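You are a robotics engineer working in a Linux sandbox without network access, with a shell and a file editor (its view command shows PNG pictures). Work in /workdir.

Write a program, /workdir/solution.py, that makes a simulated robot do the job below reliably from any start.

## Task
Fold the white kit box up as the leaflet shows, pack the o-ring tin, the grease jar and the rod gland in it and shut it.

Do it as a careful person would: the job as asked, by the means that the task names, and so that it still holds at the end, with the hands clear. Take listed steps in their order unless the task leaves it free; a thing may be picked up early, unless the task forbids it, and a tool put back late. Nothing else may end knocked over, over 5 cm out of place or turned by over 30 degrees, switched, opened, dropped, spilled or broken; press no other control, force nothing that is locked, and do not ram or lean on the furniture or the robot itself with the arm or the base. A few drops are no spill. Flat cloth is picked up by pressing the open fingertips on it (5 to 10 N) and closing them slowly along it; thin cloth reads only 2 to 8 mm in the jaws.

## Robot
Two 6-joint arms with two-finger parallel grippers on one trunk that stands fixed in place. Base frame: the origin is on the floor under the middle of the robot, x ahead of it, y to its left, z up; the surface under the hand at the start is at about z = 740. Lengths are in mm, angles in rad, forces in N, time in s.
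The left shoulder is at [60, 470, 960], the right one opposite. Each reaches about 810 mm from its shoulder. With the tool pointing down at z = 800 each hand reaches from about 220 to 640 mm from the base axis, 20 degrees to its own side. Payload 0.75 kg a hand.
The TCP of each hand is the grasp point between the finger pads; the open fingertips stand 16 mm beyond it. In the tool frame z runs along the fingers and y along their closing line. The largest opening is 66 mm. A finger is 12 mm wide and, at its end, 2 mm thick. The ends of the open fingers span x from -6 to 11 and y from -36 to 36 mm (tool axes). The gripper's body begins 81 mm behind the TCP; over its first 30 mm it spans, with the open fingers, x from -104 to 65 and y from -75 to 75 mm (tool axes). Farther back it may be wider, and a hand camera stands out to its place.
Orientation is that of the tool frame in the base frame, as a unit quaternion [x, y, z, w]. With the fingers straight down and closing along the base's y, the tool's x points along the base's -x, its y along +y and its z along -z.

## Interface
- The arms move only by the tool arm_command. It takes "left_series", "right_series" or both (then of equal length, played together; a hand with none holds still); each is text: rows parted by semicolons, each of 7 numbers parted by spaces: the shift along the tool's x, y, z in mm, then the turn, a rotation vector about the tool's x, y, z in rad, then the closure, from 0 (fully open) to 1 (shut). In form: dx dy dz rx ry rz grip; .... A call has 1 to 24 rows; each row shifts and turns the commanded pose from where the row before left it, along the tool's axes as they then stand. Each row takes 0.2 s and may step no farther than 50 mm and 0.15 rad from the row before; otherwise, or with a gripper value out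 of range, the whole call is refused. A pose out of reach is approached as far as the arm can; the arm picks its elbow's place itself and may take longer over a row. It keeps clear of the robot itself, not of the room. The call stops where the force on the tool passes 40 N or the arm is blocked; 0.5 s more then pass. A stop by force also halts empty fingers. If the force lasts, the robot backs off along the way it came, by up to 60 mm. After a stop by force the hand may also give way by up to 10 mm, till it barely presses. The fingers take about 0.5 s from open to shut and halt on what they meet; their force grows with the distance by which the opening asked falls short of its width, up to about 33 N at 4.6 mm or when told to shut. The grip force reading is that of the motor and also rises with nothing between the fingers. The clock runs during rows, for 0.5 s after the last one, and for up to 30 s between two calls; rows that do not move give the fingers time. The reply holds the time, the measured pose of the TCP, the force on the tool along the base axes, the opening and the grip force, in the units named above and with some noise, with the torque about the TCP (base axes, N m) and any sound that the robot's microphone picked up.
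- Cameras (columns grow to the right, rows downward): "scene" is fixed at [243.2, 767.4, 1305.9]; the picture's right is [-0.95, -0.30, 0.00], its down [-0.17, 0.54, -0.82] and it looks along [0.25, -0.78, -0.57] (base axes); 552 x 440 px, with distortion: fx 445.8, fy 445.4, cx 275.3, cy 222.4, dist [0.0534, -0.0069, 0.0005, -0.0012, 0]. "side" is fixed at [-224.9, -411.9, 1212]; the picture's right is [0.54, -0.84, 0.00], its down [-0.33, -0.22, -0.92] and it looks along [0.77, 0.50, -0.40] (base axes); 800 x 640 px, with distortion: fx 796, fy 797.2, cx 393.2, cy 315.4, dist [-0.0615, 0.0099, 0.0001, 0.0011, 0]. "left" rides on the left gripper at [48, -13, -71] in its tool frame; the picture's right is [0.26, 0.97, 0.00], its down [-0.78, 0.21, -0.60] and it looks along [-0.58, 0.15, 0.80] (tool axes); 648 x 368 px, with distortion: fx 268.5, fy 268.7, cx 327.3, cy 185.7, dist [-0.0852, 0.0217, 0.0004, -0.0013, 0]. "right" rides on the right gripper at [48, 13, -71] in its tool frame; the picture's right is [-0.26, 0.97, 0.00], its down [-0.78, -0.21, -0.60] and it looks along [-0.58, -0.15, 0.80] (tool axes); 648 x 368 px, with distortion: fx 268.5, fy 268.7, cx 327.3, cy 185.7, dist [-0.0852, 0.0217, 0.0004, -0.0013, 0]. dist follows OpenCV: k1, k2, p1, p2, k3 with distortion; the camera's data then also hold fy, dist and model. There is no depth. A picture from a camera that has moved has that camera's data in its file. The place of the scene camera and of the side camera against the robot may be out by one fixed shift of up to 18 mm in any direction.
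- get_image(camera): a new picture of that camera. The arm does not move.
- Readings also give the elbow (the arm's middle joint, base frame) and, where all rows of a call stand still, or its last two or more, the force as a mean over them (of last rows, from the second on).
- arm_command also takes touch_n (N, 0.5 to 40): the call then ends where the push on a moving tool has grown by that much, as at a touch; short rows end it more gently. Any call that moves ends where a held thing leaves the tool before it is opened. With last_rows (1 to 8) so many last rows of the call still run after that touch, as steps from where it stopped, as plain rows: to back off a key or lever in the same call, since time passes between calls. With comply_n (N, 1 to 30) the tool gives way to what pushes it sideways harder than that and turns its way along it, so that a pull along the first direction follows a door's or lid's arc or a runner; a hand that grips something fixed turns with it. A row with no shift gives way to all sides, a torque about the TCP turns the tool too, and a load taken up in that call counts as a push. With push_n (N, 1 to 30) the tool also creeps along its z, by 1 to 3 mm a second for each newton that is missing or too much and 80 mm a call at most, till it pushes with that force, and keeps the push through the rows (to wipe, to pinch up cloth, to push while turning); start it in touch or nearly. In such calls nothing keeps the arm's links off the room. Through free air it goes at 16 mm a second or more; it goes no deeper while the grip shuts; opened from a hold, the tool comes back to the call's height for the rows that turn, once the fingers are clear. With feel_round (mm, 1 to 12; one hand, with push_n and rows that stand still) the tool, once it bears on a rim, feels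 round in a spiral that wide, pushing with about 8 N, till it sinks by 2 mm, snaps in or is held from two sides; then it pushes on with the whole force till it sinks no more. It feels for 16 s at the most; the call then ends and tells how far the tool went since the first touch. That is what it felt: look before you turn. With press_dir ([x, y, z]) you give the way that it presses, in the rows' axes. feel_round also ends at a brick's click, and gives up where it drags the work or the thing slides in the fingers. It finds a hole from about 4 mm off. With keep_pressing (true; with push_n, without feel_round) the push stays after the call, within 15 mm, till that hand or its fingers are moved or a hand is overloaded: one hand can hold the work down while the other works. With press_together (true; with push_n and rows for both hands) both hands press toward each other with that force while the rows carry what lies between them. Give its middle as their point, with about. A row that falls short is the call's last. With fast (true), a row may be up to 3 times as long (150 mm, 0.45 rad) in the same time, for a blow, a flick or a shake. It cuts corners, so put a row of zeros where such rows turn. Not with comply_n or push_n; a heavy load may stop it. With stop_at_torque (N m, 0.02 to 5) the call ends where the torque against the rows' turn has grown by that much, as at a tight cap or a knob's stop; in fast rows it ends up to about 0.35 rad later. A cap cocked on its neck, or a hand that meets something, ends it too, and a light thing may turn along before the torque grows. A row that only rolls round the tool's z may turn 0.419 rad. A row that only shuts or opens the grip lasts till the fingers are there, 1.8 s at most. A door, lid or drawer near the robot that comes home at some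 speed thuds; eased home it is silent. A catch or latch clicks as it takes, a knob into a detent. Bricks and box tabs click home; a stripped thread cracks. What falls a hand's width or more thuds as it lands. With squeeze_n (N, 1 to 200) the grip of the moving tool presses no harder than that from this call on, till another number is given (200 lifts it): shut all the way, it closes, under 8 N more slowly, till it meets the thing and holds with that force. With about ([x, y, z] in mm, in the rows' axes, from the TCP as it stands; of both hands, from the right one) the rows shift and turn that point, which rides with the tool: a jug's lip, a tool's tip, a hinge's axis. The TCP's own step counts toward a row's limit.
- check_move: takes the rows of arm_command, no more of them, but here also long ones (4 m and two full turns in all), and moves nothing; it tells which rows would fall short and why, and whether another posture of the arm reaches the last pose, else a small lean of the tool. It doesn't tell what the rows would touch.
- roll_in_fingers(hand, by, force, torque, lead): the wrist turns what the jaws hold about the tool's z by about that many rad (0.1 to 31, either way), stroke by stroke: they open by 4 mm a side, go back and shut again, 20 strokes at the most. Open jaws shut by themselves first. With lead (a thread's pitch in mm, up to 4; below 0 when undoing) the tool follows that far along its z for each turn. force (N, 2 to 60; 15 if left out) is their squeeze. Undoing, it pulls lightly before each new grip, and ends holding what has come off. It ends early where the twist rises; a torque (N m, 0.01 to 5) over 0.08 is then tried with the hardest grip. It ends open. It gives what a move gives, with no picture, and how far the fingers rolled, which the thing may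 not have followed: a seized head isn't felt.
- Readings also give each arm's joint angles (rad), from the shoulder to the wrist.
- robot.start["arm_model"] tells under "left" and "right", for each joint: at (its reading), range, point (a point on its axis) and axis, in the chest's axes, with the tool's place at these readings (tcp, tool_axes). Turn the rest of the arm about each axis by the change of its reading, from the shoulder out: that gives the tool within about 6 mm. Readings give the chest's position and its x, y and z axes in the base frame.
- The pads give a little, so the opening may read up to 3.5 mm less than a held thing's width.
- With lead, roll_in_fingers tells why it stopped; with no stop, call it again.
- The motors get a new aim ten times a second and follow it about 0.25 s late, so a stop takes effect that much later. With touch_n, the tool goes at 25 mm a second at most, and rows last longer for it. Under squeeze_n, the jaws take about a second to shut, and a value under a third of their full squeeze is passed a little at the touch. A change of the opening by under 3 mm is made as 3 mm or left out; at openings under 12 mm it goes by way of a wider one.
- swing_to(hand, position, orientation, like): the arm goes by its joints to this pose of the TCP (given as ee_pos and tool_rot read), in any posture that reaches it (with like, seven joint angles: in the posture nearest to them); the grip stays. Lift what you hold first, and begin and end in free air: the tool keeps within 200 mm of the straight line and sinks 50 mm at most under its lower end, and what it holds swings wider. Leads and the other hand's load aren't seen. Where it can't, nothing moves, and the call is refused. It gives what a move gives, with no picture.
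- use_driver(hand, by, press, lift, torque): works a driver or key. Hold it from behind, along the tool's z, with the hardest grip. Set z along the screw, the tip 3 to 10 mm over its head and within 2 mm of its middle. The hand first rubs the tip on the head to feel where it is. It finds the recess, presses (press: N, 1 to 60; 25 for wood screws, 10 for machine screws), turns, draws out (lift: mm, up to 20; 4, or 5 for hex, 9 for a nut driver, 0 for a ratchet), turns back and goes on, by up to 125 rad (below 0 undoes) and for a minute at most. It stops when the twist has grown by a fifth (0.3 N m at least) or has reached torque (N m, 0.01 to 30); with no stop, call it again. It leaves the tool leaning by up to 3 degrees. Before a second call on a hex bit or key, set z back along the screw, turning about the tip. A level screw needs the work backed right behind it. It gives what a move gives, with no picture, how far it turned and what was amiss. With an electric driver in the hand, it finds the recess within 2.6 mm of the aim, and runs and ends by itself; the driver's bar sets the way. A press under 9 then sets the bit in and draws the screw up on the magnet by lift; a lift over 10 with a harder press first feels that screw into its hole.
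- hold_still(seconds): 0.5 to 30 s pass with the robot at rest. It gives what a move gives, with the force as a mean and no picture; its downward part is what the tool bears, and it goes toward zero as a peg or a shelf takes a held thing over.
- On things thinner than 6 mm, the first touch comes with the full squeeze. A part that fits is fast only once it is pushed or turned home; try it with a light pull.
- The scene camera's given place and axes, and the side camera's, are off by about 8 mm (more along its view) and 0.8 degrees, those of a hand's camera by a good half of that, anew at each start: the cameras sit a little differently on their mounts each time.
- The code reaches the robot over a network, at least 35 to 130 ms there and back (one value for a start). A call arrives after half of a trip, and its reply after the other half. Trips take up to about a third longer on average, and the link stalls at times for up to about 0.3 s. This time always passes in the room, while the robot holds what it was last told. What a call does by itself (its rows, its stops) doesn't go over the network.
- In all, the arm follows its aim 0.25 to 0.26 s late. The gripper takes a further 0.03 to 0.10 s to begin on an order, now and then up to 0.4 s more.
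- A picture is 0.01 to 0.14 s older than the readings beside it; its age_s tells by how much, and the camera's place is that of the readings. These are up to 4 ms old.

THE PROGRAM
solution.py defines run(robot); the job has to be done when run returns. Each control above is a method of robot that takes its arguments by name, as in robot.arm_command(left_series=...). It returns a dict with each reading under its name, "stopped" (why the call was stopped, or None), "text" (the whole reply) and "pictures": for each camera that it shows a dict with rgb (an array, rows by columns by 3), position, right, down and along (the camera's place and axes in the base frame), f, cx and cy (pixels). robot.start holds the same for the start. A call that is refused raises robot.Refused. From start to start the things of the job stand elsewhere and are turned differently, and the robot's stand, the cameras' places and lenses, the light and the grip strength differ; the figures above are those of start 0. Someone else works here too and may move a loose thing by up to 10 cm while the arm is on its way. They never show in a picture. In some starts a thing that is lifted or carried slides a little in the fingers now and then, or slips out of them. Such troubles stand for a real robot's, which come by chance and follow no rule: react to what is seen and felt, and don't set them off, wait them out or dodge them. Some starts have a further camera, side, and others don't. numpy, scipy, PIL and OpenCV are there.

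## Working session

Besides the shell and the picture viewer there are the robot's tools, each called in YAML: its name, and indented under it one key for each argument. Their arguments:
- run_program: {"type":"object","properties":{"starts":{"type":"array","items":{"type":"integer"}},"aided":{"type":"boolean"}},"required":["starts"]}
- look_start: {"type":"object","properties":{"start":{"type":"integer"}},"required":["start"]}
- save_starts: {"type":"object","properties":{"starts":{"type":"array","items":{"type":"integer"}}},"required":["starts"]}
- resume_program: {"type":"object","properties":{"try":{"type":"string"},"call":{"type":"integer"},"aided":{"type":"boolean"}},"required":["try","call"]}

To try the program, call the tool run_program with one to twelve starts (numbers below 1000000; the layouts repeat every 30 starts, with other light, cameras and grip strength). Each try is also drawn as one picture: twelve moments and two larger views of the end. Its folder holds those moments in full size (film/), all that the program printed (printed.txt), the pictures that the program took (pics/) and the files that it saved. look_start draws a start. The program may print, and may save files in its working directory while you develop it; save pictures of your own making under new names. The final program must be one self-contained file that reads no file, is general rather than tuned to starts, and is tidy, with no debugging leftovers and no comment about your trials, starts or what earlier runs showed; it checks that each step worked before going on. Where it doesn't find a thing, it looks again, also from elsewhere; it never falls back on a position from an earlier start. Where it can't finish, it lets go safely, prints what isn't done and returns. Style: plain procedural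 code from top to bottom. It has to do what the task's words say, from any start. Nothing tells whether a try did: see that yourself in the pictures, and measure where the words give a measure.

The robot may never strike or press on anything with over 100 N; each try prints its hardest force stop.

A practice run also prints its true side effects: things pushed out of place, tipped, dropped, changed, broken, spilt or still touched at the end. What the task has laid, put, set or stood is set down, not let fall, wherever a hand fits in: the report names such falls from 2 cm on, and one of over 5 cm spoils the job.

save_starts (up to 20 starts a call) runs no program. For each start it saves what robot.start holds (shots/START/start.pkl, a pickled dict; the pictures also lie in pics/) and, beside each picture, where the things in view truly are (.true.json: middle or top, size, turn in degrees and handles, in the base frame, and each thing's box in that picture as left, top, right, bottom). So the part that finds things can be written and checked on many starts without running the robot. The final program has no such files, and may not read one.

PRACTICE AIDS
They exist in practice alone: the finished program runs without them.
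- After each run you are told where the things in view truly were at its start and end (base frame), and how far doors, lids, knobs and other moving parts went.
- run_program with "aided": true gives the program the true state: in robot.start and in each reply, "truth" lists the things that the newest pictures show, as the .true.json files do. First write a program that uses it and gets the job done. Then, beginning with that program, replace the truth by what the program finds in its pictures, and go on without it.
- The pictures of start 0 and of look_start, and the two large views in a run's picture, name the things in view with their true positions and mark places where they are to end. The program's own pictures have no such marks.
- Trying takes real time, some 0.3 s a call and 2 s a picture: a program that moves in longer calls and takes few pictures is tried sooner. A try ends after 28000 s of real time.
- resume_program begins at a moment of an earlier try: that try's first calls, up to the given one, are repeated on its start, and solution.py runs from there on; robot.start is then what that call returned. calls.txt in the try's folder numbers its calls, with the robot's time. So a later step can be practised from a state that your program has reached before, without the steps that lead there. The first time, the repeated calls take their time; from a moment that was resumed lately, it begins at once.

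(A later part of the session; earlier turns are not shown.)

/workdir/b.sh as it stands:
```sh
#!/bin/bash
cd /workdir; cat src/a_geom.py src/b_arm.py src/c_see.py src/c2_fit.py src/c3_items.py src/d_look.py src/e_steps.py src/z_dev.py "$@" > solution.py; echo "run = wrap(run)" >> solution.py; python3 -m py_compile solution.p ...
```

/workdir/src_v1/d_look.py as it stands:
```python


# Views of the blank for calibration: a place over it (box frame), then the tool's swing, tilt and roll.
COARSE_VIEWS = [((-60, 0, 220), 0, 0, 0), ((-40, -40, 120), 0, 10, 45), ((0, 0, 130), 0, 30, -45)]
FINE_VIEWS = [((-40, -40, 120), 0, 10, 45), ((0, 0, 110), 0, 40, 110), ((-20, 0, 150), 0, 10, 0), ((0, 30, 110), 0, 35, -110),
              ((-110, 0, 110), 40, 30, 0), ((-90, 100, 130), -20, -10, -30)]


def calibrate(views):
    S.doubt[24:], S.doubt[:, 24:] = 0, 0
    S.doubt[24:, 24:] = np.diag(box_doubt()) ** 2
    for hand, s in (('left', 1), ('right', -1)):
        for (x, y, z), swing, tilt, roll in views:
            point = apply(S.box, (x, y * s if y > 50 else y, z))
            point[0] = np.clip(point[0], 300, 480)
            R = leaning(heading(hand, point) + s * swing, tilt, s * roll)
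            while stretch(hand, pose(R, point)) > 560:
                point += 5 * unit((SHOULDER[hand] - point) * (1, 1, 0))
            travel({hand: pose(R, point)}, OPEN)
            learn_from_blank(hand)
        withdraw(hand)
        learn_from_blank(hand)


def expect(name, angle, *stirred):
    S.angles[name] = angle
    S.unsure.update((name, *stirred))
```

```bash
cd /workdir && sed -n 362,482p src/e_steps.py; cat src/z_dev.py
```

```text
def stand_front_wall():
    """Slip a finger under the front wall and push it upright; it springs back half way."""
    crease = hinge((0, -END_Y), (0, -1), (1, 0), 12, 4)
    keys = [outer_tip(crease, *key) for key in ((122, 12, 12), (116, 6, 15), (98, 6, 20), (90, 28, 20), (68, 45, 20, 1),
                                                (30, 45, 12, 2), (0, 45, 6, 3))]
    hold_floor()
    come_down('right', S.box @ keys[0][0], OPEN)
    expect('front wall', 47)
    work('right', smooth(keys, 8), 0.3)
    wait(1)
    keys = keys[-1:] + [outer_tip(crease, *key) for key in ((45, 45, 12), (80, 75, 12), (80, 125, 12), (160, 125, 20))]
    work('right', smooth(keys, 15), 0.3)
    withdraw('right', 'left')


def break_wall_top():
    """Take the inner wall by its faces and bend the crease at the top of the front wall."""
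    def holding(wall, top, distance=37, opening=0, push=0.0):
        R = astride(FRONT, 90 - wall - top)
        r, z = 52.9 * polar(wall) + distance * polar(wall + top)
        T = pose(R, FRONT.point + r * FRONT.outward + (z + CARD / 2) * UP - R[:, 0] * TIP[0])
        return row(T, opening, -push * (polar(wall)[0] * FRONT.outward + polar(wall)[1] * UP))

    wall, top = S.angles['front wall'], rolled()
    hold_floor()
    travel({'right': S.box @ holding(wall, top, 100)[0]}, 46)
    move('right', [S.box @ holding(wall, top)[0]])
    pinch('right', 'inner wall', 0.8, 5)
    expect('front wall', 41)
    expect('wall top', 48)
    expect('inner wall', 1)
    path = [holding(wall + (70 - wall) * u, top, push=12 * u) for u in (0.25, 0.5, 0.75, 1)]
    path += [holding(70, top + (42 - top) * u, push=12) for u in np.linspace(0, 1, 8)]
    work('right', path + [holding(70 - 45 * u, 42 + 55 * u, push=12 - 9 * u) for u in np.linspace(0, 1, 9)], 0.3)
    wait(3)
    work('right', [holding(25 + 18 * u, 97 - 47 * u) for u in np.linspace(0, 1, 6)])
    jaws('right', 40)
    move('right', [S.box @ holding(43, 50, 97)[0]])
    withdraw('right', 'left')


def inner_tip(r, z, lean, opening, push=0.0, down=0.0):
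    """A row with the inner fingertip r out from the front crease and z up."""
    R = astride(FRONT, lean)
    T = pose(R, FRONT.point + r * FRONT.outward + z * UP - R @ (TIP - (0, FRONT.outer * opening / 2, 0)))
    return row(T, opening, -down * UP - push * FRONT.outward)


def roll_inner_wall():
    """The outer finger stands the front wall up while the inner one rolls the inner wall over the ears."""
    keys = [inner_tip(*key) for key in (
        (70, 78, 32, 56), (20, 76, 32, 56, 1), (-10, 68, 32, 56, 2), (-45, 66, 32, 56, 3), (-42, 50, 22, 48, 2, 3),
        (-39, 34, 12, 43, 1, 4), (-33, 22, 5, 37, 0, 4), (-30, 14, 0, 33, 0, 2), (-31, 5, 0, 34, 0, 3))]
    hold_floor()
    travel({'right': S.box @ raised(keys[0][0], 42)}, 56)
    move('right', [S.box @ keys[0][0]], 20)
    follow('left')
    for name in FRONT_PANELS:
        expect(name, 90)
    work('right', smooth(keys[:4]), 0.3, yielding=True)
    tabs('up')
    work('right', smooth(keys[3:7], 3), 0.3, yielding=True)
    tabs('over')
    work('right', smooth(keys[6:], 3) + keys[-1:] * 2, yielding=True)
    tabs('low')
    play({'left': [row(raised(S.goal['left'], z), 0) for z in (0, 5, 15, 30)]}, yielding=True)
    pinch_layers()
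    withdraw('left')
    catch_tabs()


def straddle_front_wall():
    """Come down round both layers of a front wall whose tabs are not home."""
    keys = [inner_tip(-57, 11, 0, OPEN), inner_tip(-24, 11, 0, 34)]
    come_down('right', raised(S.box @ keys[0][0], 55), OPEN)
    for name in FRONT_PANELS:
        expect(name, 90)
    move('right', [S.box @ keys[0][0]], 8)
    work('right', smooth(keys, 2), yielding=True)
    pinch_layers()
    catch_tabs()


def pinch_layers():
    """Shut the jaws on both layers; where the tabs stick on the floor, easing off lets them ride up."""
    for _ in range(6):
        if jaws('right', 0, 6) < 11:
            break
        tabs('stuck')
        jaws('right', S.reply['right_opening'] + 5)
        wait(2)
    tabs('pinched')


def catch_tabs():
    """Slide the eased jaws down the two layers: that draws the tabs into the floor's slots."""
    for squeeze in (14, 8):
        closed = jaws('right', 0, 6, squeeze_n=squeeze) < 11
    _, y, z = apply(inverse(S.box) @ tool('right'), TIP)
    S.box = S.box @ shift(y=y - WALL_Y)
    for down in (3, 6, 9, 12):
        if closed and not S.clicks:
            T = tip_at(astride(FRONT, 0), (0, WALL_Y, max(4, z - down * 0.7)))
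            work('right', [row(T, 0, -down * UP)] * 2, yielding=True)
            tabs('drawn %d' % down)
    play({'right': [row(tool('right'), 0)] * 2}, yielding=True)
    jaws('right', S.reply['right_opening'] + 8, squeeze_n=200)
    move('right', [raised(S.goal['right'], 7)], 4, 1)
    jaws('right', OPEN)
    move('right', [raised(S.goal['right'], 80)])
    if closed:
        seat_tabs()
    withdraw('right')


def seat_tabs():
    """Push on top of the front wall, harder and harder, till the tabs are right home."""
    top = tip_at(leaning(90), (0, WALL_Y + 2, WALL + CARD + 1))
    travel({'right': S.box @ raised(top, 30)}, 0)
    work('right', [row(raised(top, z), 0) for z in (20, 12, 6, 3, 0)] + [row(top, 0, -4 * UP)])


# ================================================================ development hooks (not in the final program)
import os, pickle, time, traceback
np.set_printoptions(precision=1, suppress=True, linewidth=220)
D = SimpleNamespace(out=None, calls=0, log=[], truth={}, fresh=set(), data=[])
def note(*a): print('#%d' % D.calls, *a, file=D.out, flush=True)
def short(n): return ''.join(w[0] for w in n.split())
def take_truth(r):
    for t in r.get('truth') or []:
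        n = t['name'].replace('white kit box ', ''); D.truth[n] = t; D.fresh.add(n)
    now = {t['name'].replace('white kit box ', ''): t for t in r.get('truth') or []}
    for s in (1, -1):
        for e in (1, -1):
            if side(s) not in now and ear(s, e) in now and 'white kit box' in now:
                p = apply(inverse(true_box()), now[ear(s, e)]['pivot']); a = np.array(now[ear(s, e)]['axis']) @ true_box()[:3, :3]
                a = a * np.sign(a[0] * (p[0] - s * SIDE_X) + a[2] * (p[2] - 1.35))
                D.truth[side(s)] = dict(now=float(np.degrees(np.arctan2(a[2], s * a[0])))); D.fresh.add(side(s))
def true_box():
    b = D.truth['white kit box']; return on_table(*b['centre'][:2], b['yaw'])
def state(): return {k: v for k, v in vars(S).items() if k not in ('robot', 'reply', 'table_views')}
class Spy:
    def __init__(s, robot): s.r = robot; s.start = robot.start; s.Refused = robot.Refused
    def arm_command(s, **k):
        r = s.r.arm_command(**k); D.calls += 1
        D.data.append({a: v for a, v in r.items() if a not in ('pictures', 'truth', 'text')})
        extra = [l for l in r['text'].split('\n') if not l.startswith(('left_', 'right_', 'time_s', 'chest', 'left joints', 'right joints', 'truth', 'stops so far'))]
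        if extra: note('>>', extra)
        return r
    def hold_still(s, **k): D.calls += 1; return s.r.hold_still(**k)
    def get_image(s, camera):
        r = s.r.get_image(camera=camera); D.calls += 1; take_truth(r); p = dict(r['pictures'][camera])
        p['rgb'] = cv2.imencode('.png', p['rgb'])[1]
        D.log.append(dict(call=D.calls, tag=[f.name for f in traceback.extract_stack()[-6:-1]], cam=camera, pic=p, truth=r.get('truth'), S=pickle.dumps(state()),
                          reply={k: v for k, v in S.reply.items() if k not in ('pictures', 'truth', 'arm_model')}))
        return r
_play = play
def play(paths, yielding=False):
    who = [f.name for f in traceback.extract_stack()[-4:-1] if f.name not in ('work', 'until', '<lambda>')]
    try: _play(paths, yielding)
    finally:
        for h in paths:
            T, G, B = tool(h), S.goal[h], S.box if S.box is not None else np.eye(4)
            note('   ', '/'.join(who), h[0], 't=%.0f' % S.reply['time_s'], 'at', apply(inverse(B), T[:3, 3]), 'err', B[:3, :3].T @ (T[:3, 3] - G[:3, 3]), 'F', S.reply[h + '_wrist_force'], 'op', S.reply[h + '_opening'], 'd %d' % stretch(h, G))
def checkpoint(name):
    name += '2' * os.path.exists(name + '.pkl'); pickle.dump((state(), D.truth, D.calls), open(name + '.pkl', 'wb')); note('* saved', name)
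def restore(path):
    st, D.truth, D.calls = pickle.load(open(path, 'rb')); vars(S).update(st)
def report(tag=''):
    b = D.truth.get('white kit box')
    if b: note('* truth', tag, b['centre'], b['yaw'], b['tilt'], ' '.join('%s=%.0f' % (short(n), D.truth[n]['now']) for n in PANELS if n in D.fresh and abs(D.truth[n].get('now', 0)) > 1.5),
               ' '.join('%s(%.0f,%.0f,%.0f|%s)' % (n[0], *D.truth[n]['centre'], D.truth[n].get('tilt')) for n in ITEMS if n in D.fresh))
    D.fresh = set()
_print = print
def print(*a, **k):
    _print(*a, **k)
    if 'file' not in k: note('* print', *a)
def wrap(main):
    def run(robot):
        D.out = open('log.txt', 'w'); take_truth(robot.start); t0 = time.time()
        try: main(Spy(robot))
        except BaseException: note('* crash', traceback.format_exc()); raise
        finally:
            note('* end', 'sim %.0f real %.0f' % (S.reply['time_s'], time.time() - t0), time.ctime(t0))
            pickle.dump(D.log, open('log.pkl', 'wb')); pickle.dump(D.data, open('data.pkl', 'wb'))
    return run
def restore_at(run, call):
    L = [e for e in pickle.load(open('/workdir/runs/%s/log.pkl' % run, 'rb')) if e['call'] <= call]
    assert L[-1]['call'] == call
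    vars(S).update(pickle.loads(L[-1]['S'])); D.calls = call; D.cams = ['scene']
    for e in L[-3:]: take_truth(e)

def fingers(s, hand):
    take_picture(hand); B = true_box(); out = hand
    for h in (hand,):
        T = inverse(B) @ tool(h); w = S.reply[h + '_opening']
        P = np.array([min([apply(T, TIP + (x, u * w / 2, 0)) for x in (-4.9, 4.9)], key=lambda p: p[2]) for u in (1, -1)]); P = P[np.argsort(P[:, 0] * s)]
        out += ' [%.1f %.1f|%.1f %.1f] w%.1f g%.0f F%.0f' % (P[0, 0] * s - SIDE_X, P[0, 2], P[1, 0] * s - SIDE_X, P[1, 2], w, S.reply[h + '_grip_force'], np.linalg.norm(S.reply[h + '_wrist_force']))
    note('* lever', out, D.truth[side(s)]['now'])
def peek(cam='scene'):
    D.fresh = set(); take_picture(cam); report('peek')
def resume_from(run, call):
    restore_at(run, call); S.box = true_box()
    for e in pickle.load(open('/workdir/runs/%s/log.pkl' % run, 'rb')):
        if call - 3 < e['call'] <= call: take_truth(e)
    for n in PANELS:
        if n in D.fresh and n != 'floor': S.angles[n] = D.truth[n]['now']
def auto_resume(robot, pattern):
    """Find the picture call of an earlier run that this resume begins at, and restore the state that followed it."""
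    import glob
    S.robot, S.reply = robot, robot.start; best = []
    for f in glob.glob('/workdir/runs/%s/log.pkl' % pattern):
        for e in pickle.load(open(f, 'rb')):
            r = e['reply']; dt = robot.start['time_s'] - r['time_s']
            if -1 < dt < 40: best.append((sum(np.linalg.norm(np.subtract(r[h + '_ee_pos'], robot.start[h + '_ee_pos'])) for h in HANDS) + dt / 10 - e['call'] * 1e-6, f.split('/')[-2], e['call']))
    _, run, call = min(best); note('* from', run, call, _)
    resume_from(run, call); S.reply = robot.start

def tabs(tag):
    D.fresh = set(); take_picture('scene')
    if not all(n in D.fresh for n in FRONT_PANELS): take_picture('right')
    a = {n: D.truth[n]['now'] for n in FRONT_PANELS}
    T = inverse(true_box()) @ tool('right'); w = S.reply['right_opening']
    P = np.array([apply(T, TIP + (0, u * w / 2, 0))[1:] for u in (1, -1)]); P = P[np.argsort(-P[:, 0])]
    note('* tabs', tag, list(a.values()), 'tab', apply(panel_pose('inner wall', a), (0, -201.4, 1.35))[1:], 'op', w, S.reply['right_grip_force'], 'tips', P[0], P[1], S.clicks, 'box', true_box()[:2, 3])

def judge(box, angles, found):
    est = ' '.join('%s=%.0f' % (short(n), angles[n]) + ('(%.0f)' % D.truth[n]['now'] if n in D.fresh and abs(D.truth[n]['now'] - angles[n]) > 3 else '') for n in NAMES[1:]
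                   if n in S.unsure or abs(angles[n] - S.seen[n]) > 4 or (n in D.fresh and abs(D.truth[n]['now'] - angles[n]) > 6))
    off = 'off %.1f %.0f %.0f' % tuple(between(true_box(), box)[2:5] * (57.3, 1, 1)) if 'white kit box' in D.fresh else ''
    note('* look', '%.0f %.0f %.1f' % (box[0, 3], box[1, 3], np.degrees(np.arctan2(box[1, 0], box[0, 0]))), 'q%.2f' % found, off, est); D.fresh = set()
def judge_items(best):
    note('* items', *['%s%.2f(%.0f,%.0f)' % (n[0], f, *p[:2]) + ('e%.0f,%.0f' % tuple(p[:2] - D.truth[n]['centre'][:2]) if n in D.truth else '') for n, (f, p) in best.items() if p is not None])
_fingers, _tabs, _peek = fingers, tabs, peek
def fingers(s, hand): note('* lever', hand, S.reply[hand + '_opening'], S.reply[hand + '_grip_force'])
def tabs(tag): note('* tabs', tag, S.reply['right_opening'], S.reply['right_grip_force'], S.clicks, apply(inverse(S.box) @ tool('right'), TIP))
def peek(cam='scene'): pass
```

```bash
cd /workdir && cat src/a_geom.py src/b_arm.py
```

```text
"""Fold the white kit box, pack the o-ring tin, the grease jar and the rod gland in it, and shut it.

Lengths are in mm, angles in degrees (joints in rad), forces in N; a pose is a 4x4 matrix.
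The box frame lies on the table under the middle of the box's floor, with y toward the lid.
"""
from types import SimpleNamespace

import cv2
import numpy as np
from scipy.ndimage import map_coordinates
from scipy.spatial.transform import Rotation

S = SimpleNamespace()       # what is known of the robot and the things; filled by begin()


class Failed(Exception):
    """A move was cut short or a step did not work; the step can be tried again."""


class GiveUp(Exception):
    """A step cannot be finished."""


# ---------------------------------------------------------------- geometry

TABLE = 740.0
UP = np.array([0.0, 0.0, 1.0])
DOWN = np.diag([-1.0, 1.0, -1.0])       # the tool pointing down, closing along y


def turn(axis, angle):
    return Rotation.from_rotvec(np.asarray(axis, float) * np.radians(angle)).as_matrix()


def rx(angle):
    return turn((1, 0, 0), angle)


def ry(angle):
    return turn((0, 1, 0), angle)


def rz(angle):
    return turn((0, 0, 1), angle)


def unit(v):
    return np.asarray(v, float) / np.linalg.norm(v)


def polar(angle):
    return np.array([np.cos(np.radians(angle)), np.sin(np.radians(angle))])


def pose(R, p):
    T = np.eye(4)
    T[:3, :3], T[:3, 3] = R, p
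    return T


def shift(x=0.0, y=0.0, z=0.0):
    return pose(np.eye(3), (x, y, z))


def about(point, R):
    return pose(R, np.asarray(point, float) - R @ point)


def inverse(T):
    return pose(T[:3, :3].T, -T[:3, :3].T @ T[:3, 3])


def apply(T, points):
    return np.asarray(points, float) @ T[:3, :3].T + T[:3, 3]


def nudge(x):
    """The small pose change given by a rotation vector (rad) and a shift."""
    return pose(Rotation.from_rotvec(x[:3]).as_matrix(), x[3:6])


def between(A, B):
    """The nudge that takes pose A to pose B."""
    D = inverse(A) @ B
    return np.r_[Rotation.from_matrix(D[:3, :3]).as_rotvec(), D[:3, 3]]


def on_table(x, y, yaw):
    return pose(rz(yaw), (x, y, TABLE))


def pointing(z, y):
    """Tool axes with the fingers along z, closing along y as nearly as can be."""
    z = unit(z)
    y = unit(y - z * np.dot(y, z))
    return np.column_stack([np.cross(y, z), y, z])


def leaning(heading, tilt=0.0, roll=0.0):
    """Tool axes with the fingers tilted from straight down toward a heading."""
    return rz(heading) @ ry(-tilt) @ rz(roll) @ DOWN


def line(A, B, step, turn_step=0.11):
    """Poses from A (left out) to B, at most a step apart."""
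    spin, way = between(A, B)[:3], B[:3, 3] - A[:3, 3]
    n = int(max(1, np.ceil(np.linalg.norm(way) / step), np.ceil(np.linalg.norm(spin) / turn_step)))
    return [pose(A[:3, :3] @ Rotation.from_rotvec(spin * u).as_matrix(), A[:3, 3] + way * u)
            for u in np.arange(1, n + 1) / n]


# ---------------------------------------------------------------- the box and what goes in it

CARD = 2.7                  # thickness
WALL = 53.0                 # height of the walls
SIDE_X, END_Y = 96.5, 86.6  # the floor's creases
WALL_Y = -83.2              # middle of the rolled front wall

# name: diameter, height, place in the box
ITEMS = {'o-ring tin': (53, 23, (-50, -8)), 'grease jar': (41, 24, (3, 14)), 'rod gland': (45, 22, (52, -8))}


def side(s):
    return 'right side' if s > 0 else 'left side'


def ear(s, e):
    return ('right' if s > 0 else 'left') + (' back ear' if e > 0 else ' front ear')


def wing(s):
    return 'right lid wing' if s > 0 else 'left lid wing'


def make_panels():
    """name: parent panel, a point on its crease, the way outward from it, its outline; all as laid flat."""
    def both(half):
        return np.r_[half, np.array(half)[::-1] * (-1, 1)]

    panels = {
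        'floor': (None, (0, 0), (1, 0), both([(SIDE_X, -END_Y), (SIDE_X, END_Y)])),
        'front wall': ('floor', (0, -END_Y), (0, -1), both([(97.8, -139.5), (97.8, -END_Y)])),
        'wall top': ('front wall', (0, -139.5), (0, -1), both([(94.1, -146.4), (94.1, -139.5)])),
        'inner wall': ('wall top', (0, -146.4), (0, -1), both(
            [(35, -197.8), (38, -200.8), (68, -200.8), (71, -197.8), (91.4, -197.8), (94.1, -146.4)])),
        'back wall': ('floor', (0, END_Y), (0, 1), both([(SIDE_X, END_Y), (SIDE_X, 139.4)])),
        'lid': ('back wall', (0, 139.4), (0, 1), both([(92, 139.4), (92, 302.6)])),
        'lid flap': ('lid', (0, 302.6), (0, 1), both([(86.3, 302.6), (75.3, 346)]))}
    for s in (1, -1):
        outline = np.array([(SIDE_X, -83.3), (149.5, -83.3), (149.5, 83.3), (SIDE_X, 83.3)])
        panels[side(s)] = ('floor', (SIDE_X * s, 0), (s, 0), outline * (s, 1))
        outline = np.array([(99.3, 83.3), (147.5, 83.3), (147.5, 123), (138, 143), (99.3, 143)])
        for e in (1, -1):
            panels[ear(s, e)] = (side(s), (124 * s, 83.3 * e), (0, e), outline * (s, e))
        outline = np.array([(92, 143), (104.7, 150.2), (116, 159.4), (124, 170.7), (136.8, 195.3), (136.2, 278), (92, 295.6)])
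        panels[wing(s)] = ('lid', (92 * s, 221.4), (s, 0), outline * (s, 1))
    return panels


PANELS = make_panels()


def panel_pose(name, angles):
    """What takes a panel from where it lies flat to where the creases' angles put it, in the box frame."""
    parent, point, outward, _ = PANELS[name]
    if parent is None:
        return np.eye(4)
    R = turn((outward[1], -outward[0], 0), angles.get(name, 0.0))
    return panel_pose(parent, angles) @ about((*point, CARD / 2), R)


# ---------------------------------------------------------------- the arms

HANDS = ('left', 'right')
SHOULDER = {'left': np.array([60.0, 470.0, 960.0]), 'right': np.array([60.0, -470.0, 960.0])}
UPPER_ARM, FOREARM, HAND, ELBOW_OFFSET = 305.9, 300.0, 199.8, 0.1958
OPEN = 66.0
TIP = np.array([2.8, 0.0, 16.07])       # between the fingertips, in the tool frame
TIP_WIDTH = 9.8

# How far an arm may be off at the start: the offsets of its joints, then the turn and the shift of its stand.
ARM_DOUBT = np.array([0.03, 0.015, 0.02, 0.06, 0.035, 0.04, 0.01, 0.01, 0.005, 6, 6, 6])

# The joints are soft: how far each trails its aim through friction and gravity, and its stiffness (N mm/rad).
FRICTION = np.radians([0.13, 0.45, 0.5, 0.15, 0.22, 0.1])
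LOAD_FRICTION = np.radians([0, 0.38, 0, 0, 0, 0])
SAG = np.radians([0, 0.57, 0.22, 0, 0.4, 0])
STIFFNESS = np.array([150, 200, 170, 60, 85, 40]) * 1e3


def other(hand):
    return 'left' if hand == 'right' else 'right'


def forward(hand, q):
    s = 1 if hand == 'right' else -1
    a = np.degrees(q + (0, ELBOW_OFFSET, -ELBOW_OFFSET, 0, 0, 0))
    upper = rz(s * a[0]) @ ry(a[1])
    fore = upper @ ry(a[2])
    R = fore @ rz(s * a[3]) @ ry(a[4]) @ rz(s * a[5])
    return pose(R, SHOULDER[hand] + UPPER_ARM * upper[:, 2] + FOREARM * fore[:, 2] + HAND * R[:, 2])


def stretch(hand, T):
    """How far the wrist is from the shoulder at a pose of the tool."""
    return np.linalg.norm(T[:3, 3] - HAND * T[:3, 2] - SHOULDER[hand])


def backward(hand, T):
    s = 1 if hand == 'right' else -1
    w = T[:3, 3] - HAND * T[:3, 2] - SHOULDER[hand]
    d = min(np.linalg.norm(w), UPPER_ARM + FOREARM - 0.1)
    swing = np.arctan2(w[1], w[0])
    lift = np.arctan2(np.hypot(w[0], w[1]), w[2])
    lift -= np.arccos((UPPER_ARM ** 2 + d * d - FOREARM ** 2) / (2 * UPPER_ARM * d))
    bend = np.pi - np.arccos((UPPER_ARM ** 2 + FOREARM ** 2 - d * d) / (2 * UPPER_ARM * FOREARM))
    M = (rz(np.degrees(swing)) @ ry(np.degrees(lift + bend))).T @ T[:3, :3]
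    return np.array([s * swing, lift - ELBOW_OFFSET, bend + ELBOW_OFFSET, s * np.arctan2(M[1, 2], M[0, 2]),
                     np.arccos(np.clip(M[2, 2], -1, 1)), s * np.arctan2(M[2, 1], -M[2, 0])])


def heading(hand, point):
    return np.degrees(np.arctan2(point[1] - SHOULDER[hand][1], point[0] - SHOULDER[hand][0]))


def joints(hand):
    return np.array(S.reply[hand + '_joint angles'])[[0, 1, 3, 4, 5, 6]]


def read_pose(hand):
    return pose(Rotation.from_quat(S.reply[hand + '_tool_rot']).as_matrix(), S.reply[hand + '_ee_pos'])


def arm_errors(hand, errors=None):
    """The calibration of an arm: where it truly stands, and the offsets of its joints."""
    e = (S.errors if errors is None else errors)[12 * HANDS.index(hand):]
    return shift(*SHOULDER[hand]) @ nudge(e[6:12]) @ shift(*-SHOULDER[hand]), e[:6]


def tool_at(hand, q, errors=None):
    stand, offsets = arm_errors(hand, errors)
    return stand @ forward(hand, q + offsets)


def tool(hand, errors=None):
    """Where the tool truly is. The read pose has finer steps than the joints' readings, so it is used too."""
    q = joints(hand)
    return tool_at(hand, q, errors) @ inverse(forward(hand, q)) @ read_pose(hand)


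def joints_for(hand, T):
    stand, offsets = arm_errors(hand)
    return backward(hand, inverse(stand) @ T) - offsets


def lead(hand, q, force=None):
    """How far the joints' aim must run ahead for them to rest at q while the fingertips push with a force."""
    slope = q[1] + q[2]
    wrist = np.sin(slope) * np.cos(q[4]) + np.cos(slope) * np.sin(q[4]) * np.cos(q[3])
    elbow = np.sin(slope) + 0.25 * wrist
    load = np.array([0, 1.4 * np.sin(q[1] + ELBOW_OFFSET) + elbow, elbow, 0, wrist, 0])
    ahead = (FRICTION + LOAD_FRICTION * abs(load)) * S.drift[hand] - SAG * load
    if force is not None and force.any():
        tip = apply(forward(hand, q), TIP)
        ahead += [(apply(forward(hand, q + d), TIP) - tip) @ force / 1e-5 for d in np.eye(6) * 1e-5] / STIFFNESS
    return ahead


def felt_command(hand):
    """The commanded pose that would explain where the free arm rests."""
    q = joints(hand)
    return forward(hand, q + lead(hand, q)) @ inverse(forward(hand, q)) @ read_pose(hand)


def start_afresh(hand):
    """After a stop the arm holds still where it is, and earlier commands no longer count."""
    S.drift[hand] = np.zeros(6)
    S.command[hand], S.goal[hand], S.trust[hand] = felt_command(hand), tool(hand), 0


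def heard(reply):
    S.clicks += reply['text'].count('click')
    return reply


def send(series, yielding=False, **options):
    """One arm_command. series: hand -> rows of (shift, turn, opening). With yielding, what the jaws hold may give way."""
    text = {hand + '_series': '; '.join(' '.join('%.5f' % v for v in (*r[:6], 1 - r[6] / OPEN)) for r in rows)
            for hand, rows in series.items()}
    S.reply = heard(S.robot.arm_command(**text, **options))
    if S.reply['stopped'] or 'out of reach' in S.reply['text']:
        for hand, rows in series.items():
            start_afresh(hand)
            S.opening[hand] = rows[0][6]
        reason = S.reply['stopped'] or 'a pose is out of reach'
        if 'force' in reason:
            S.vigour = max(0.7, 0.88 * S.vigour)
        if not (yielding and 'held thing' in reason):
            raise Failed(reason)
        return False
    return True


def row(T, opening, force=(0, 0, 0)):
    """A point of a path: the tool's pose, the jaws' opening and the force to push with."""
    return T, opening, np.array(force, float)


def steps_to(hand, start, path):
    """The commanded poses that bring the soft arm along a path of true poses."""
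    before, commands = joints_for(hand, start), []
    for T, _, force in path:
        q = joints_for(hand, T)
        if stretch(hand, T) > 603 or abs(q[5]) > 3.05:
            raise Failed('a pose is out of reach')
        S.drift[hand] = np.clip(S.drift[hand] + (q - before) / np.radians(0.1), -1, 1)
        commands.append(forward(hand, q + lead(hand, q, S.vigour * force)))
        before = q
    return commands


def play(paths, yielding=False):
    """Move along paths (hand -> rows, base frame)."""
    count = max(len(path) for path in paths.values())
    paths = {hand: path + path[-1:] * (count - len(path)) for hand, path in paths.items()}
    commands = {hand: steps_to(hand, S.goal[hand], path) for hand, path in paths.items()}
    series = {hand: [] for hand in paths}
    for i in range(count):
        parts = max(len(line(S.command[hand], commands[hand][i], 49, 0.148)) for hand in paths)
        for hand, path in paths.items():
            step = between(S.command[hand], commands[hand][i]) / parts
            series[hand] += [(*Rotation.from_rotvec(-j * step[:3]).apply(step[3:]), *step[:3], path[i][1])
                             for j in range(parts)]
            S.command[hand], S.goal[hand], S.opening[hand] = commands[hand][i], path[i][0], path[i][1]
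    for i in range(0, len(series[hand]), 24):
        if not send({hand: rows[i:i + 24] for hand, rows in series.items()}, yielding):
            break


def jaws(hand, opening, rows=3, **options):
    """Work the jaws with the arm at rest; gives the opening that they reach."""
    send({hand: [(0, 0, 0, 0, 0, 0, opening)] * rows}, True, **options)
    S.opening[hand] = opening
    return S.reply[hand + '_opening']


def wait(seconds):
    S.reply = heard(S.robot.hold_still(seconds=seconds))


def move(hand, poses, step=15, settle=0):
    """Go in straight lines through poses."""
    path, last = [], S.goal[hand]
    for T in poses:
        path += [row(P, S.opening[hand]) for P in line(last, T, step)]
        last = T
    play({hand: path + path[-1:] * settle})


def travel(goals, opening=None):
    """Go through free air by the joints (goals: hand -> pose), and learn from where the arms come to rest."""
    paths = {}
    for hand, T in goals.items():
        a, b = joints_for(hand, S.goal[hand]), joints_for(hand, T)
        n = int(max(1, np.ceil(max(abs(b - a) / (0.07, 0.07, 0.09, 0.11, 0.11, 0.12)))))
        width = S.opening[hand] if opening is None else opening
        paths[hand] = [row(tool_at(hand, a + (b - a) * min(1, i / n)), width) for i in range(1, n + 2)]
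    play(paths)
    for hand in goals:
        if abs(S.drift[hand][1:3]).min() > 0.99:
            off = between(S.command[hand], felt_command(hand))
            S.trust[hand] = min(S.trust[hand] + 1, 4) if np.linalg.norm(off[3:]) < 10 else 1
            S.command[hand] = S.command[hand] @ nudge(off / S.trust[hand])


def raised(T, height):
    return shift(z=height) @ T


def backed(T, distance):
    return T @ shift(z=-distance)
```

```bash
cd /workdir && cat src/c_see.py src/c2_fit.py src/c3_items.py
```

```text
# ---------------------------------------------------------------- cameras

def camera_pose(picture):
    """The camera's pose as given with its picture."""
    U, _, V = np.linalg.svd(np.column_stack([picture['right'], picture['down'], picture['along']]))
    return pose(U @ V, picture['position'])


def project(picture, camera, points):
    """Pixels of points, for a camera at a pose in the points' frame."""
    P = apply(inverse(camera), points)
    depth = np.maximum(P[..., 2], 1e-3)
    x, y = P[..., 0] / depth, P[..., 1] / depth
    k1, k2, p1, p2, k3 = picture['dist']
    r = np.minimum(x * x + y * y, 3)
    k = 1 + k1 * r + k2 * r ** 2 + k3 * r ** 3
    return np.stack([picture['f'] * (x * k + 2 * p1 * x * y + p2 * (r + 2 * x * x)) + picture['cx'],
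                     picture['fy'] * (y * k + 2 * p2 * x * y + p1 * (r + 2 * y * y)) + picture['cy']], -1)


def sample(image, pixels, outside=np.nan):
    return map_coordinates(image, [pixels[..., 1], pixels[..., 0]], order=1, cval=outside)


def edge_normals(picture, camera, points, along, outward):
    """Pixels of points on edges, and the edges' outward normals in the picture."""
    u = project(picture, camera, points)
    t = project(picture, camera, points + 0.3 * along) - u
    n = t[:, ::-1] * (1, -1) / (np.linalg.norm(t, axis=1, keepdims=True) + 1e-12)
    return u, n * np.sign(((project(picture, camera, points + 0.3 * outward) - u) * n).sum(1))[:, None]


def robust_fit(residuals, x, steps, prior, scale, rounds):
    """Gauss-Newton from x with a prior (an inverse covariance) about zero; gives x, what the data say of it,
    and the residuals."""
    for _ in range(rounds):
        r = residuals(x)
        J = np.array([(residuals(x + d) - r) / d.sum() for d in np.diag(steps)]).T
        w = 1 / (1 + (r / (2 * scale)) ** 2) / scale ** 2
        information = J.T @ (J * w[:, None])
        x = x - np.linalg.solve(information + prior, J.T @ (w * r) + prior @ x)
    return x, information, residuals(x)


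NUDGE_STEPS = [1e-4] * 3 + [0.01] * 3


def nominal_mount(hand):
    s = 1 if hand == 'left' else -1
    return pose(rz(90 - s * 14.85) @ rx(-36.65), (48, -13 * s, -71))


def fit_mount(hand, picture):
    """The hand camera's pose in the tool frame, from the outlines of the open fingers; and how well they fit."""
    y = OPEN / 2
    edges = [((0, y, 16.07), (5.6, y, 16.07), (0, 0, 1)), ((-2.8, y + 0.2, 14.07), (-16.3, y + 3.9, -23.9), (-1, 0, 0)),
             ((8.3, y + 3.36, 13.07), (13.4, y + 14, -11.9), (1, 1, 0))]
    edges = np.r_[edges, np.array(edges) * (1, -1, 1)]
    points, along, outward = np.array([(a + (b - a) * u, unit(b - a), n) for a, b, n in edges
                                       for u in np.linspace(0, 1, 10)]).transpose(1, 0, 2)
    grey = cv2.GaussianBlur(picture['rgb'].astype(np.float32).mean(2), (0, 0), 0.6)
    mount, x = nominal_mount(hand), np.zeros(6)
    for reach in (30, 22, 15, 8, 4, 2, 2):
        u, n = edge_normals(picture, mount @ nudge(x), points, along, outward)
        offsets = np.arange(-reach - 2, reach + 2.01, 0.25)
        profile = sample(grey, u[:, None] + n[:, None] * offsets[:, None], 0)
        rise = np.where(profile[:, :-16] > 75, 0, profile[:, 12:-4] - profile[:, 4:-12])
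        found, seen = u + n * offsets[8:-8][rise.argmax(1)][:, None], rise.max(1) > 25
        x, _, r = robust_fit(lambda x: ((project(picture, mount @ nudge(x), points) - found) * n).sum(1)[seen],
                             x, NUDGE_STEPS, np.diag([200.0] * 3 + [0.28] * 3) ** 2, reach / 5, 3)
    return mount @ nudge(x), np.sum(abs(r) < 0.8) / len(points)


def finger_mask(picture, mount, opening):
    """The pixels that a hand's own fingers cover."""
    tip = [(-2.1, 0, 16), (7.7, 0, 16), (7.7, 2, 16), (-2.1, 2, 16), (-22, 5, -40), (19, 5, -40), (19, 26, -40),
           (-22, 26, -40)]
    root = [(x, y, z) for x in (-26, 21) for y, z in ((5, -40), (28, -40), (28, -62), (4, -62))]
    mask = np.zeros(picture['rgb'].shape[:2], np.uint8)
    for part in (tip, root):
        for s in (1, -1):
            corners = (np.array(part) + (0, opening / 2, 0)) * (1, s, 1)
            points = np.array([a + (b - a) * u for a in corners for b in corners for u in (0, 0.25, 0.5)])
            pixels = np.clip(project(picture, mount, points), -3000, 3000).astype(np.int32)
            cv2.fillConvexPoly(mask, cv2.convexHull(pixels), 1)
    return cv2.dilate(mask, np.ones((5, 5))) > 0


def take_picture(name):
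    return dict(heard(S.robot.get_image(camera=name))['pictures'][name])


# ---------------------------------------------------------------- calibrating the arms on the flat blank

RIM, SLIT, CREASE = range(3)
BLANK_RIM = [[(0, -198.4), (35, -198.4)], [(38, -201.4), (68, -201.4)], [(71, -198.4), (91.4, -198.4), (94.1, -143)],
             [(99.5, -143), (138.5, -143), (148, -123), (147.7, -83.3)], [(149.5, -83.3), (149.5, 83.3)],
             [(147.3, 83.3), (147, 123.5), (137.3, 143), (104, 143)],
             [(104.7, 150.2), (115.6, 159.9), (123.6, 171), (130.9, 184.5), (136, 195.7), (135.3, 276.7), (91.5, 293.9)],
             [(85.6, 303), (74.7, 344.8), (0, 344.8)]]
BLANK_SLITS = [[(38, -79.7), (68, -79.7)], [(99, -88), (99, -136)], [(97.7, 88), (97.7, 136)]]
BLANK_CREASES = [[(96.2, -75), (96.2, 75)], [(0, 86.4), (90, 86.4)], [(103, 83.2), (143, 83.2)],
                 [(103, -82.6), (143, -82.6)], [(0, 139.4), (85, 139.4)], [(91, 152), (91, 288)], [(0, 300.2), (80, 300.2)]]


def blank_marks():
    """Points on the lines of the flat blank, with each line's direction, outward normal and kind."""
    marks = []
    for kind, chains in enumerate((BLANK_RIM, BLANK_SLITS, BLANK_CREASES)):
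        for a, b in (pair for chain in chains for pair in zip(np.array(chain), np.array(chain[1:]))):
            length, t = np.linalg.norm(b - a), unit(b - a)
            n = max(1, int((length - 3) / 5))
            for u in (np.arange(n) - (n - 1) / 2) * 5 + length / 2:
                marks += [(*((a + t * u) * (s, 1)), CARD, t[1] * s, -t[0], 0, kind) for s in (1, -1)]
    marks = np.array(marks)
    return marks[:, :3], np.cross(UP, marks[:, 3:6]), marks[:, 3:6], marks[:, 6].astype(int)


def find_marks(picture, light, camera, marks, reach):
    """Search across each mark of the blank for its line in the picture: where, the normal, and whether found."""
    points, along, outward, kind = marks
    u, n = edge_normals(picture, camera, points, along, outward)
    offsets = np.arange(-reach - 5, reach + 5.01, 0.5)
    pixels = u[:, None] + n[:, None] * offsets[:, None]
    profile = np.mean([sample(light, pixels + (n[:, ::-1] * (k, -k))[:, None]) for k in (-1.5, 0, 1.5)], 0)

    def at(*steps):
        return np.mean([profile[:, 10 + k:len(offsets) - 10 + k] for k in steps], 0)

    beside = np.minimum(at(-10), at(10))
    rim = np.where(at(-6) > 0.72, at(-2) - at(2), 0) / 0.13
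    slit = np.where(beside > 0.72, beside - at(-2, 0, 2), 0) / 0.13
    groove = at(-3, -1, 1, 3)
    crease = np.where((groove > 0.65) & (abs(at(-10) - at(10)) < 0.06), at(-10, -9, 9, 10) - groove, 0) / 0.03
    score = np.nan_to_num(np.choose(kind[:, None], [rim, slit, crease])) * np.isfinite(at(-10, 0, 10))
    offsets, each = offsets[10:-10], np.arange(len(points))
    best = (score * (1 - 0.3 * (offsets / reach) ** 2)).argmax(1)
    seen = (score[each, best] > 1) & (best > 0) & (best < len(offsets) - 1) & (apply(inverse(camera), points)[:, 2] > 20)
    best = np.clip(best, 1, len(offsets) - 2)
    best = np.clip(best - 1 + np.argmax([score[each, best + k] for k in (-1, 0, 1)], 0), 1, len(offsets) - 2)
    a, b, c = (score[each, best + k] for k in (-1, 0, 1))
    offset = offsets[best] + 0.5 * np.clip((a - c) / (2 * (a - 2 * b + c) - 1e-9), -0.5, 0.5)
    return u + n * offset[:, None], n, seen & (a > 0) & (c > 0)


def fit_blank(picture, light, camera, prior, reaches):
    """The camera's pose over the flat blank, what the picture says of it, and how many marks fit."""
    marks, x = blank_marks(), np.zeros(6)
    for reach in reaches:
        found, n, seen = find_marks(picture, light, camera @ nudge(x), marks, reach)
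        seen &= (marks[3] != CREASE) | (reach <= 8)
        points, found, n = marks[0][seen], found[seen], (n * np.where(marks[3] == CREASE, 0.5, 1)[:, None])[seen]
        x, information, r = robust_fit(lambda x: ((project(picture, camera @ nudge(x), points) - found) * n).sum(1),
                                       x, NUDGE_STEPS, prior, max(0.6, reach / 3), 2)
    return camera @ nudge(x), information, np.sum(abs(r) < 1)


def box_state():
    return np.array([np.arctan2(S.box[1, 0], S.box[0, 0]), S.box[0, 3], S.box[1, 3]])


def box_at(state):
    return on_table(state[1], state[2], np.degrees(state[0]))


# ---------------------------------------------------------------- finding the folded box in pictures

NAMES = list(PANELS)

# name: the least and the greatest angle of a crease, and the step in which it is searched
SWEEPS = {**{name: (-3, 112, 5) for name in NAMES}, **{ear(s, e): (-70, 115, 4) for s in (1, -1) for e in (1, -1)},
          'front wall': (-2, 91, 2.5), 'back wall': (-1.5, 90.5, 1.5), 'lid': (-4, 96, 2)}


def panel_masks():
    """Each panel with a millimetre to spare, drawn in half millimetres."""
    masks = np.zeros((len(NAMES), 1200, 640), np.uint8)
    for mask, name in zip(masks, NAMES):
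        cv2.fillPoly(mask, [np.round((PANELS[name][3] + (160, 225)) * 2).astype(np.int32)], 1)
        cv2.dilate(mask, np.ones((5, 5)), mask)
    return masks > 0


PANEL_MASKS = panel_masks()


def on_panels(x, y):
    """Whether points of the flat blank lie on each panel; a row for each."""
    rows, columns = np.clip(2 * y + 450.5, 0, 1199).astype(int), np.clip(2 * x + 320.5, 0, 639).astype(int)
    return PANEL_MASKS[np.arange(len(NAMES))[:, None], rows, columns]


def outline_marks():
    """Points round each panel: its number, the point, the outward normal, and whether it lies on a crease."""
    marks = []
    for i, name in enumerate(NAMES):
        outline = PANELS[name][3]
        for a, b in zip(outline, np.roll(outline, -1, 0)):
            n, outward = round(np.linalg.norm(b - a) / 8), unit(b - a)[::-1] * (1, -1)
            outward *= 1 if on_panels(*(a + b) / 2 - 2.5 * outward)[i, 0] else -1
            marks += [(i, *a + (b - a) * (k + 0.5) / n, 0, *outward, 0) for k in range(n)]
    marks = np.array(marks)
    return marks[:, 0].astype(int), marks[:, 1:4], marks[:, 4:7], on_panels(marks[:, 1], marks[:, 2]).sum(0) > 1


OWNER, MARKS, OUTWARD, CREASED = outline_marks()


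def panel_poses(angles):
    poses = [np.eye(4)]
    for name in NAMES[1:]:
        parent, point, (x, y), _ = PANELS[name]
        R = cv2.Rodrigues(np.radians(angles[name]) * np.array([y, -x, 0.0]))[0]
        poses.append(poses[NAMES.index(parent)] @ about((*point, CARD / 2), R))
    return np.array(poses)


def first_hit(poses, eyes, rays):
    """How many ray lengths from the eye each ray meets a panel; infinite if it meets none."""
    local = rays @ poses[:, :3, :3]
    reach = (CARD * (eyes[:, 2:] > CARD / 2) - eyes[:, 2:]) / (local[..., 2] + 1e-9)
    met = on_panels(eyes[:, :1] + reach * local[..., 0], eyes[:, 1:2] + reach * local[..., 1]) & (reach > 0)
    return np.where(met, reach, np.inf).min(0)


def placed_marks(poses, eye):
    """The marks on the faces that an eye sees: points, outward normals, the faces' normals, and the eye per panel."""
    R = poses[OWNER, :3, :3]
    eyes = ((eye - poses[:, :3, 3])[:, None] @ poses[:, :3, :3])[:, 0]
    inner = eyes[OWNER, 2] > CARD / 2
    outward, normal = (R @ OUTWARD[..., None])[..., 0], R[:, :, 2] * np.where(inner, 1, -1)[:, None]
    points = (R @ MARKS[..., None])[..., 0] + poses[OWNER, :3, 3] + R[:, :, 2] * (CARD * inner)[:, None]
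    return points, outward, normal, eyes


def visible_edges(eye, poses):
    """The edges that an eye sees: marks, points, directions along and across, weights, and which are outline."""
    points, outward, normal, eyes = placed_marks(poses, eye)
    along, rays = np.cross(normal, outward), points - eye
    distance = np.linalg.norm(rays, axis=1)
    across = np.cross(along, rays) / distance[:, None]
    length = np.linalg.norm(across, axis=1)
    across *= (np.sign((across * outward).sum(1)) / length)[:, None]
    clear = first_hit(poses, eyes, rays - outward) > 1 - 2.5 / distance
    gap = (first_hit(poses, eyes, rays + across * np.where(CREASED, 2.2, 5.5)[:, None]) - 1) * distance
    alone, facing = np.isinf(gap), -(normal * rays).sum(1) / distance
    weight = clear * length * (alone | ~CREASED) * np.clip(0.3 + 4 * facing, 0, 1) * np.clip(gap / 25, 0.3, 1)
    which = np.flatnonzero(weight > 0.1)
    return which, points[which], along[which], across[which], weight[which], alone[which]


def as_view(picture, camera, hidden):
    """A picture with its camera's pose, its log colours, and its tones: brightness, and brownness (zero on white card)."""
    logs = np.log(cv2.GaussianBlur(picture['rgb'].astype(np.float32), (0, 0), 0.7) + 8)
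    logs[hidden] = np.nan
    light, brown = logs.mean(2), logs[..., 0] - logs[..., 2]
    brown -= np.median(brown[light >= np.nanpercentile(light, 91)])
    return {**picture, 'camera': camera, 'logs': logs, 'level': np.nanpercentile(light, 75), 'tones': np.dstack([light, brown])}


def look_up(image, pixels):
    return cv2.remap(image, pixels.astype(np.float32), None, cv2.INTER_LINEAR, borderValue=(np.nan,) * 4)


def edge_evidence(view, u, n, alone, offsets):
    """At offsets across edges: how much speaks for a card's edge there (below 0: against), and how sharp it is."""
    inside, outside = (look_up(view['tones'], u[:, None] + n[:, None] * (offsets + k)[:, None]) for k in (-1.25, 1.25))
    step, rise = abs(outside - inside)[..., 0] / 0.3, (outside - inside)[..., 1] / 0.16
    evidence = np.where(alone[:, None], np.minimum(step, 0.55) - 0.55, np.minimum(step, 0.75) - 0.42)
    evidence += np.clip(rise, 0, 0.6) - np.clip(7 * (inside[..., 1] - 0.16), 0, 0.7)
    return np.nan_to_num(evidence), np.nan_to_num(step + rise)


def support(views, box, angles):
    """For each panel: how much speaks for its edges in the views, how much of them is in sight, and how much is missing."""
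    poses, sums = panel_poses(angles), np.zeros((3, len(NAMES)))
    for view in views:
        camera, offsets = inverse(box) @ view['camera'], np.arange(-2.0, 3.0)
        which, points, along, across, weight, alone = visible_edges(camera[:3, 3], poses)
        evidence = edge_evidence(view, *edge_normals(view, camera, points, along, across), alone, offsets)[0]
        weight, evidence = weight * evidence.all(1), (evidence - 0.03 * offsets ** 2).max(1)
        sums += [np.bincount(OWNER[which], weight * v, len(NAMES)) for v in (evidence, 1, evidence < 0)]
    return sums


def search_box(views, box, angles, spans, step):
    """The place within spans (turn, x, y) of a box's pose where its outline has white within and brown without."""
    grid = np.mgrid[[slice(-span, span + 0.1, s) for span, s in zip(spans, (step / 2.5, step, step))]].reshape(3, -1).T
    cos, sin = polar(grid[:, :1])
    score = -np.linalg.norm(grid / spans, axis=1)
    for view in views:
        _, points, _, across, weight, alone = visible_edges((inverse(box) @ view['camera'])[:3, 3], panel_poses(angles))
        brown = []
        for k in (-0.7, 0.7):
            x, y, z = ((points + k * step * across)[alone][::2] @ box[:3, :3].T).T
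            moved = np.dstack(np.broadcast_arrays(cos * x - sin * y + grid[:, 1:2], sin * x + cos * y + grid[:, 2:], z))
            brown.append(np.clip(look_up(view['tones'], project(view, view['camera'], moved + box[:3, 3]))[..., 1], 0.04, 0.24))
        score += np.nan_to_num(brown[1] - brown[0]) @ weight[alone][::2] * 5
    yaw, x, y = grid[score.argmax()]
    return shift(x, y) @ box @ pose(rz(yaw), 0)


def locate_box(views, box, angles):
    return search_box(views, search_box(views, box, angles, (24, 135, 135), 15), angles, (6, 15, 15), 5)


def refine_box(views, box, angles, spreads, reaches):
    """Fit the box's pose and its creases' angles (to within their spreads) to the edges found near the model's."""
    names = list(spreads)

    def state(x):
        bent = {**angles, **{name: np.clip(angles[name] + d, *SWEEPS[name][:2]) for name, d in zip(names, x[3:])}}
        placed = box @ pose(rz(x[0]), (x[1], x[2], 0))
        cameras = [inverse(placed) @ v['camera'] @ nudge(d) for v, d in zip(views, x[3 + len(names):].reshape(-1, 6))]
        return placed, bent, cameras

    def residuals(x):
        _, bent, cameras = state(x)
        poses = panel_poses(bent)
        return np.concatenate([((project(view, camera, (poses[OWNER[which], :3] @ marks)[..., 0]) - u) * n).sum(1)
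                               for view, camera, (which, marks, u, n) in zip(views, cameras, found)])

    spread = np.r_[5, 15, 15, list(spreads.values()), np.tile([0.001] * 3 + [0.3] * 3, len(views))]
    x = np.zeros(len(spread))
    for reach in reaches:
        _, bent, cameras = state(x)
        poses, found, offsets = panel_poses(bent), [], np.arange(-reach, reach + 0.1, 0.5)
        for view, camera in zip(views, cameras):
            which, points, along, across, weight, alone = visible_edges(camera[:3, 3], poses)
            u, n = edge_normals(view, camera, points, along, across)
            evidence, sharpness = edge_evidence(view, u, n, alone, offsets)
            best = (evidence + 0.1 * np.minimum(sharpness, 4) - 0.25 * (offsets / reach) ** 2).argmax(1)
            near = np.maximum(sharpness, 1e-3) ** 4 * (abs(offsets - offsets[best][:, None]) < 1.6)
            u += n * (near @ offsets / near.sum(1) - np.where(alone, 0.2, -0.3))[:, None]
            trust = weight * np.clip(evidence[np.arange(len(u)), best] / 0.6, 0, 1)
            marks = np.linalg.solve(poses[OWNER[which]], np.c_[points, np.ones(len(u))][..., None])
            found.append((which, marks, u, n * np.sqrt(trust)[:, None]))
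        x = robust_fit(residuals, x, spread / 100, np.diag(2 / spread) ** 2, max(0.7, reach / 4), 1)[0]
    return state(x)[:2]


def sweep(views, box, angles, name, expected, stubborn):
    """The angle of a crease that fits best; leaving the expected one costs up to stubborn."""
    def merit(angle):
        cost = stubborn * min(1, abs(angle - expected) / 25)
        return support(views, box, {**angles, name: angle})[0].sum() - cost

    return max([angles[name], *np.arange(*SWEEPS[name])], key=merit)


def fit_box(views, box, guesses, unsure, locked=()):
    """The box's pose and angles, starting from guesses at the angles; and the share of its edges that is found."""
    spreads, fits = {name: 10 if name in unsure else 2 for name in NAMES[1:] if name not in locked}, []
    for angles in guesses:
        placed, angles = refine_box(views, locate_box(views, box, angles), angles, spreads, (7, 4, 3))
        for doubtful in (unsure, ()):
            for name, missing in zip(NAMES, support(views, placed, angles)[2]):
                if name in spreads and (name in doubtful or missing > 4):
                    angles[name] = sweep(views, placed, angles, name, guesses[0][name], 4 if name in unsure else 10)
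            placed, angles = refine_box(views, placed, angles, spreads, (4, 2))
        evidence, seen, missing = support(views, placed, angles).sum(1)
        fits.append((evidence - 3 * bool(fits), placed, angles, 1 - (missing + 1) / (seen + 1)))
    return max(fits, key=lambda fit: fit[0])[1:]


# ---------------------------------------------------------------- finding the items in pictures

def from_above(view, middle, half, z):
    """The table as seen from straight above in steps of 2 mm: the points, and their redness, yellowness and darkness."""
    x, y = np.mgrid[-half:half + 1:2, -half:half + 1:2]
    points = np.dstack([x + middle[0], y + middle[1], np.full(x.shape, z)])
    red, green, blue = look_up(view['logs'], project(view, view['camera'], points)).transpose(2, 0, 1)
    return points, np.dstack([red - green, green - blue, view['level'] - green])


def ring_mean(image, inner, outer):
    """For each point of a view from above, the mean over a ring round it."""
    r = np.hypot(*np.mgrid[-46:47:2, -46:47:2])
    ring = np.clip(np.minimum(r - inner, outer - r) / 3 + 0.5, 0, 1)
    return cv2.filter2D(np.nan_to_num(np.clip(image, 0, 1)), -1, ring / ring.sum(), borderType=cv2.BORDER_CONSTANT)


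def spot_item(view, name, middle, half):
    """How well the best match for an item near a point fits (0 to 1), and where it is."""
    diameter, height, _ = ITEMS[name]
    gland, r = name == 'rod gland', diameter / 2
    points, colours = from_above(view, middle, half + 40, TABLE + height * (1 if gland else 0.85))
    redness, yellowness, darkness = colours.transpose(2, 0, 1)
    if gland:
        brass, bore = (yellowness - 0.33) / 0.15, (darkness - 0.7) / 0.5
        fit = (ring_mean(bore, -3, 10.5) - ring_mean(bore, 11.5, 17)) * np.minimum(1, 1.5 * ring_mean(brass, 12, 17))
    else:
        colour = (yellowness - 0.55) / 0.2 * (darkness < 1.3) if name == 'o-ring tin' else -redness / 0.3
        colour = cv2.morphologyEx(np.nan_to_num(colour), cv2.MORPH_CLOSE, cv2.getStructuringElement(cv2.MORPH_ELLIPSE, (15, 15)))
        fit = ring_mean(colour, 0.5 * r, r) - ring_mean(colour, r + 1, r + 12)
    best = np.unravel_index(fit.argmax(), fit.shape)
    weight = np.maximum(0, fit - 0.8 * fit[best] + 1e-9) * (np.linalg.norm(points - points[best], axis=2) < 9)
    return fit[best], np.array([*np.tensordot(weight, points, 2)[:2] / (weight.sum() + 1e-12), TABLE])
```

```bash
cd /workdir && ./b.sh && echo ok
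```

```text
ok
```

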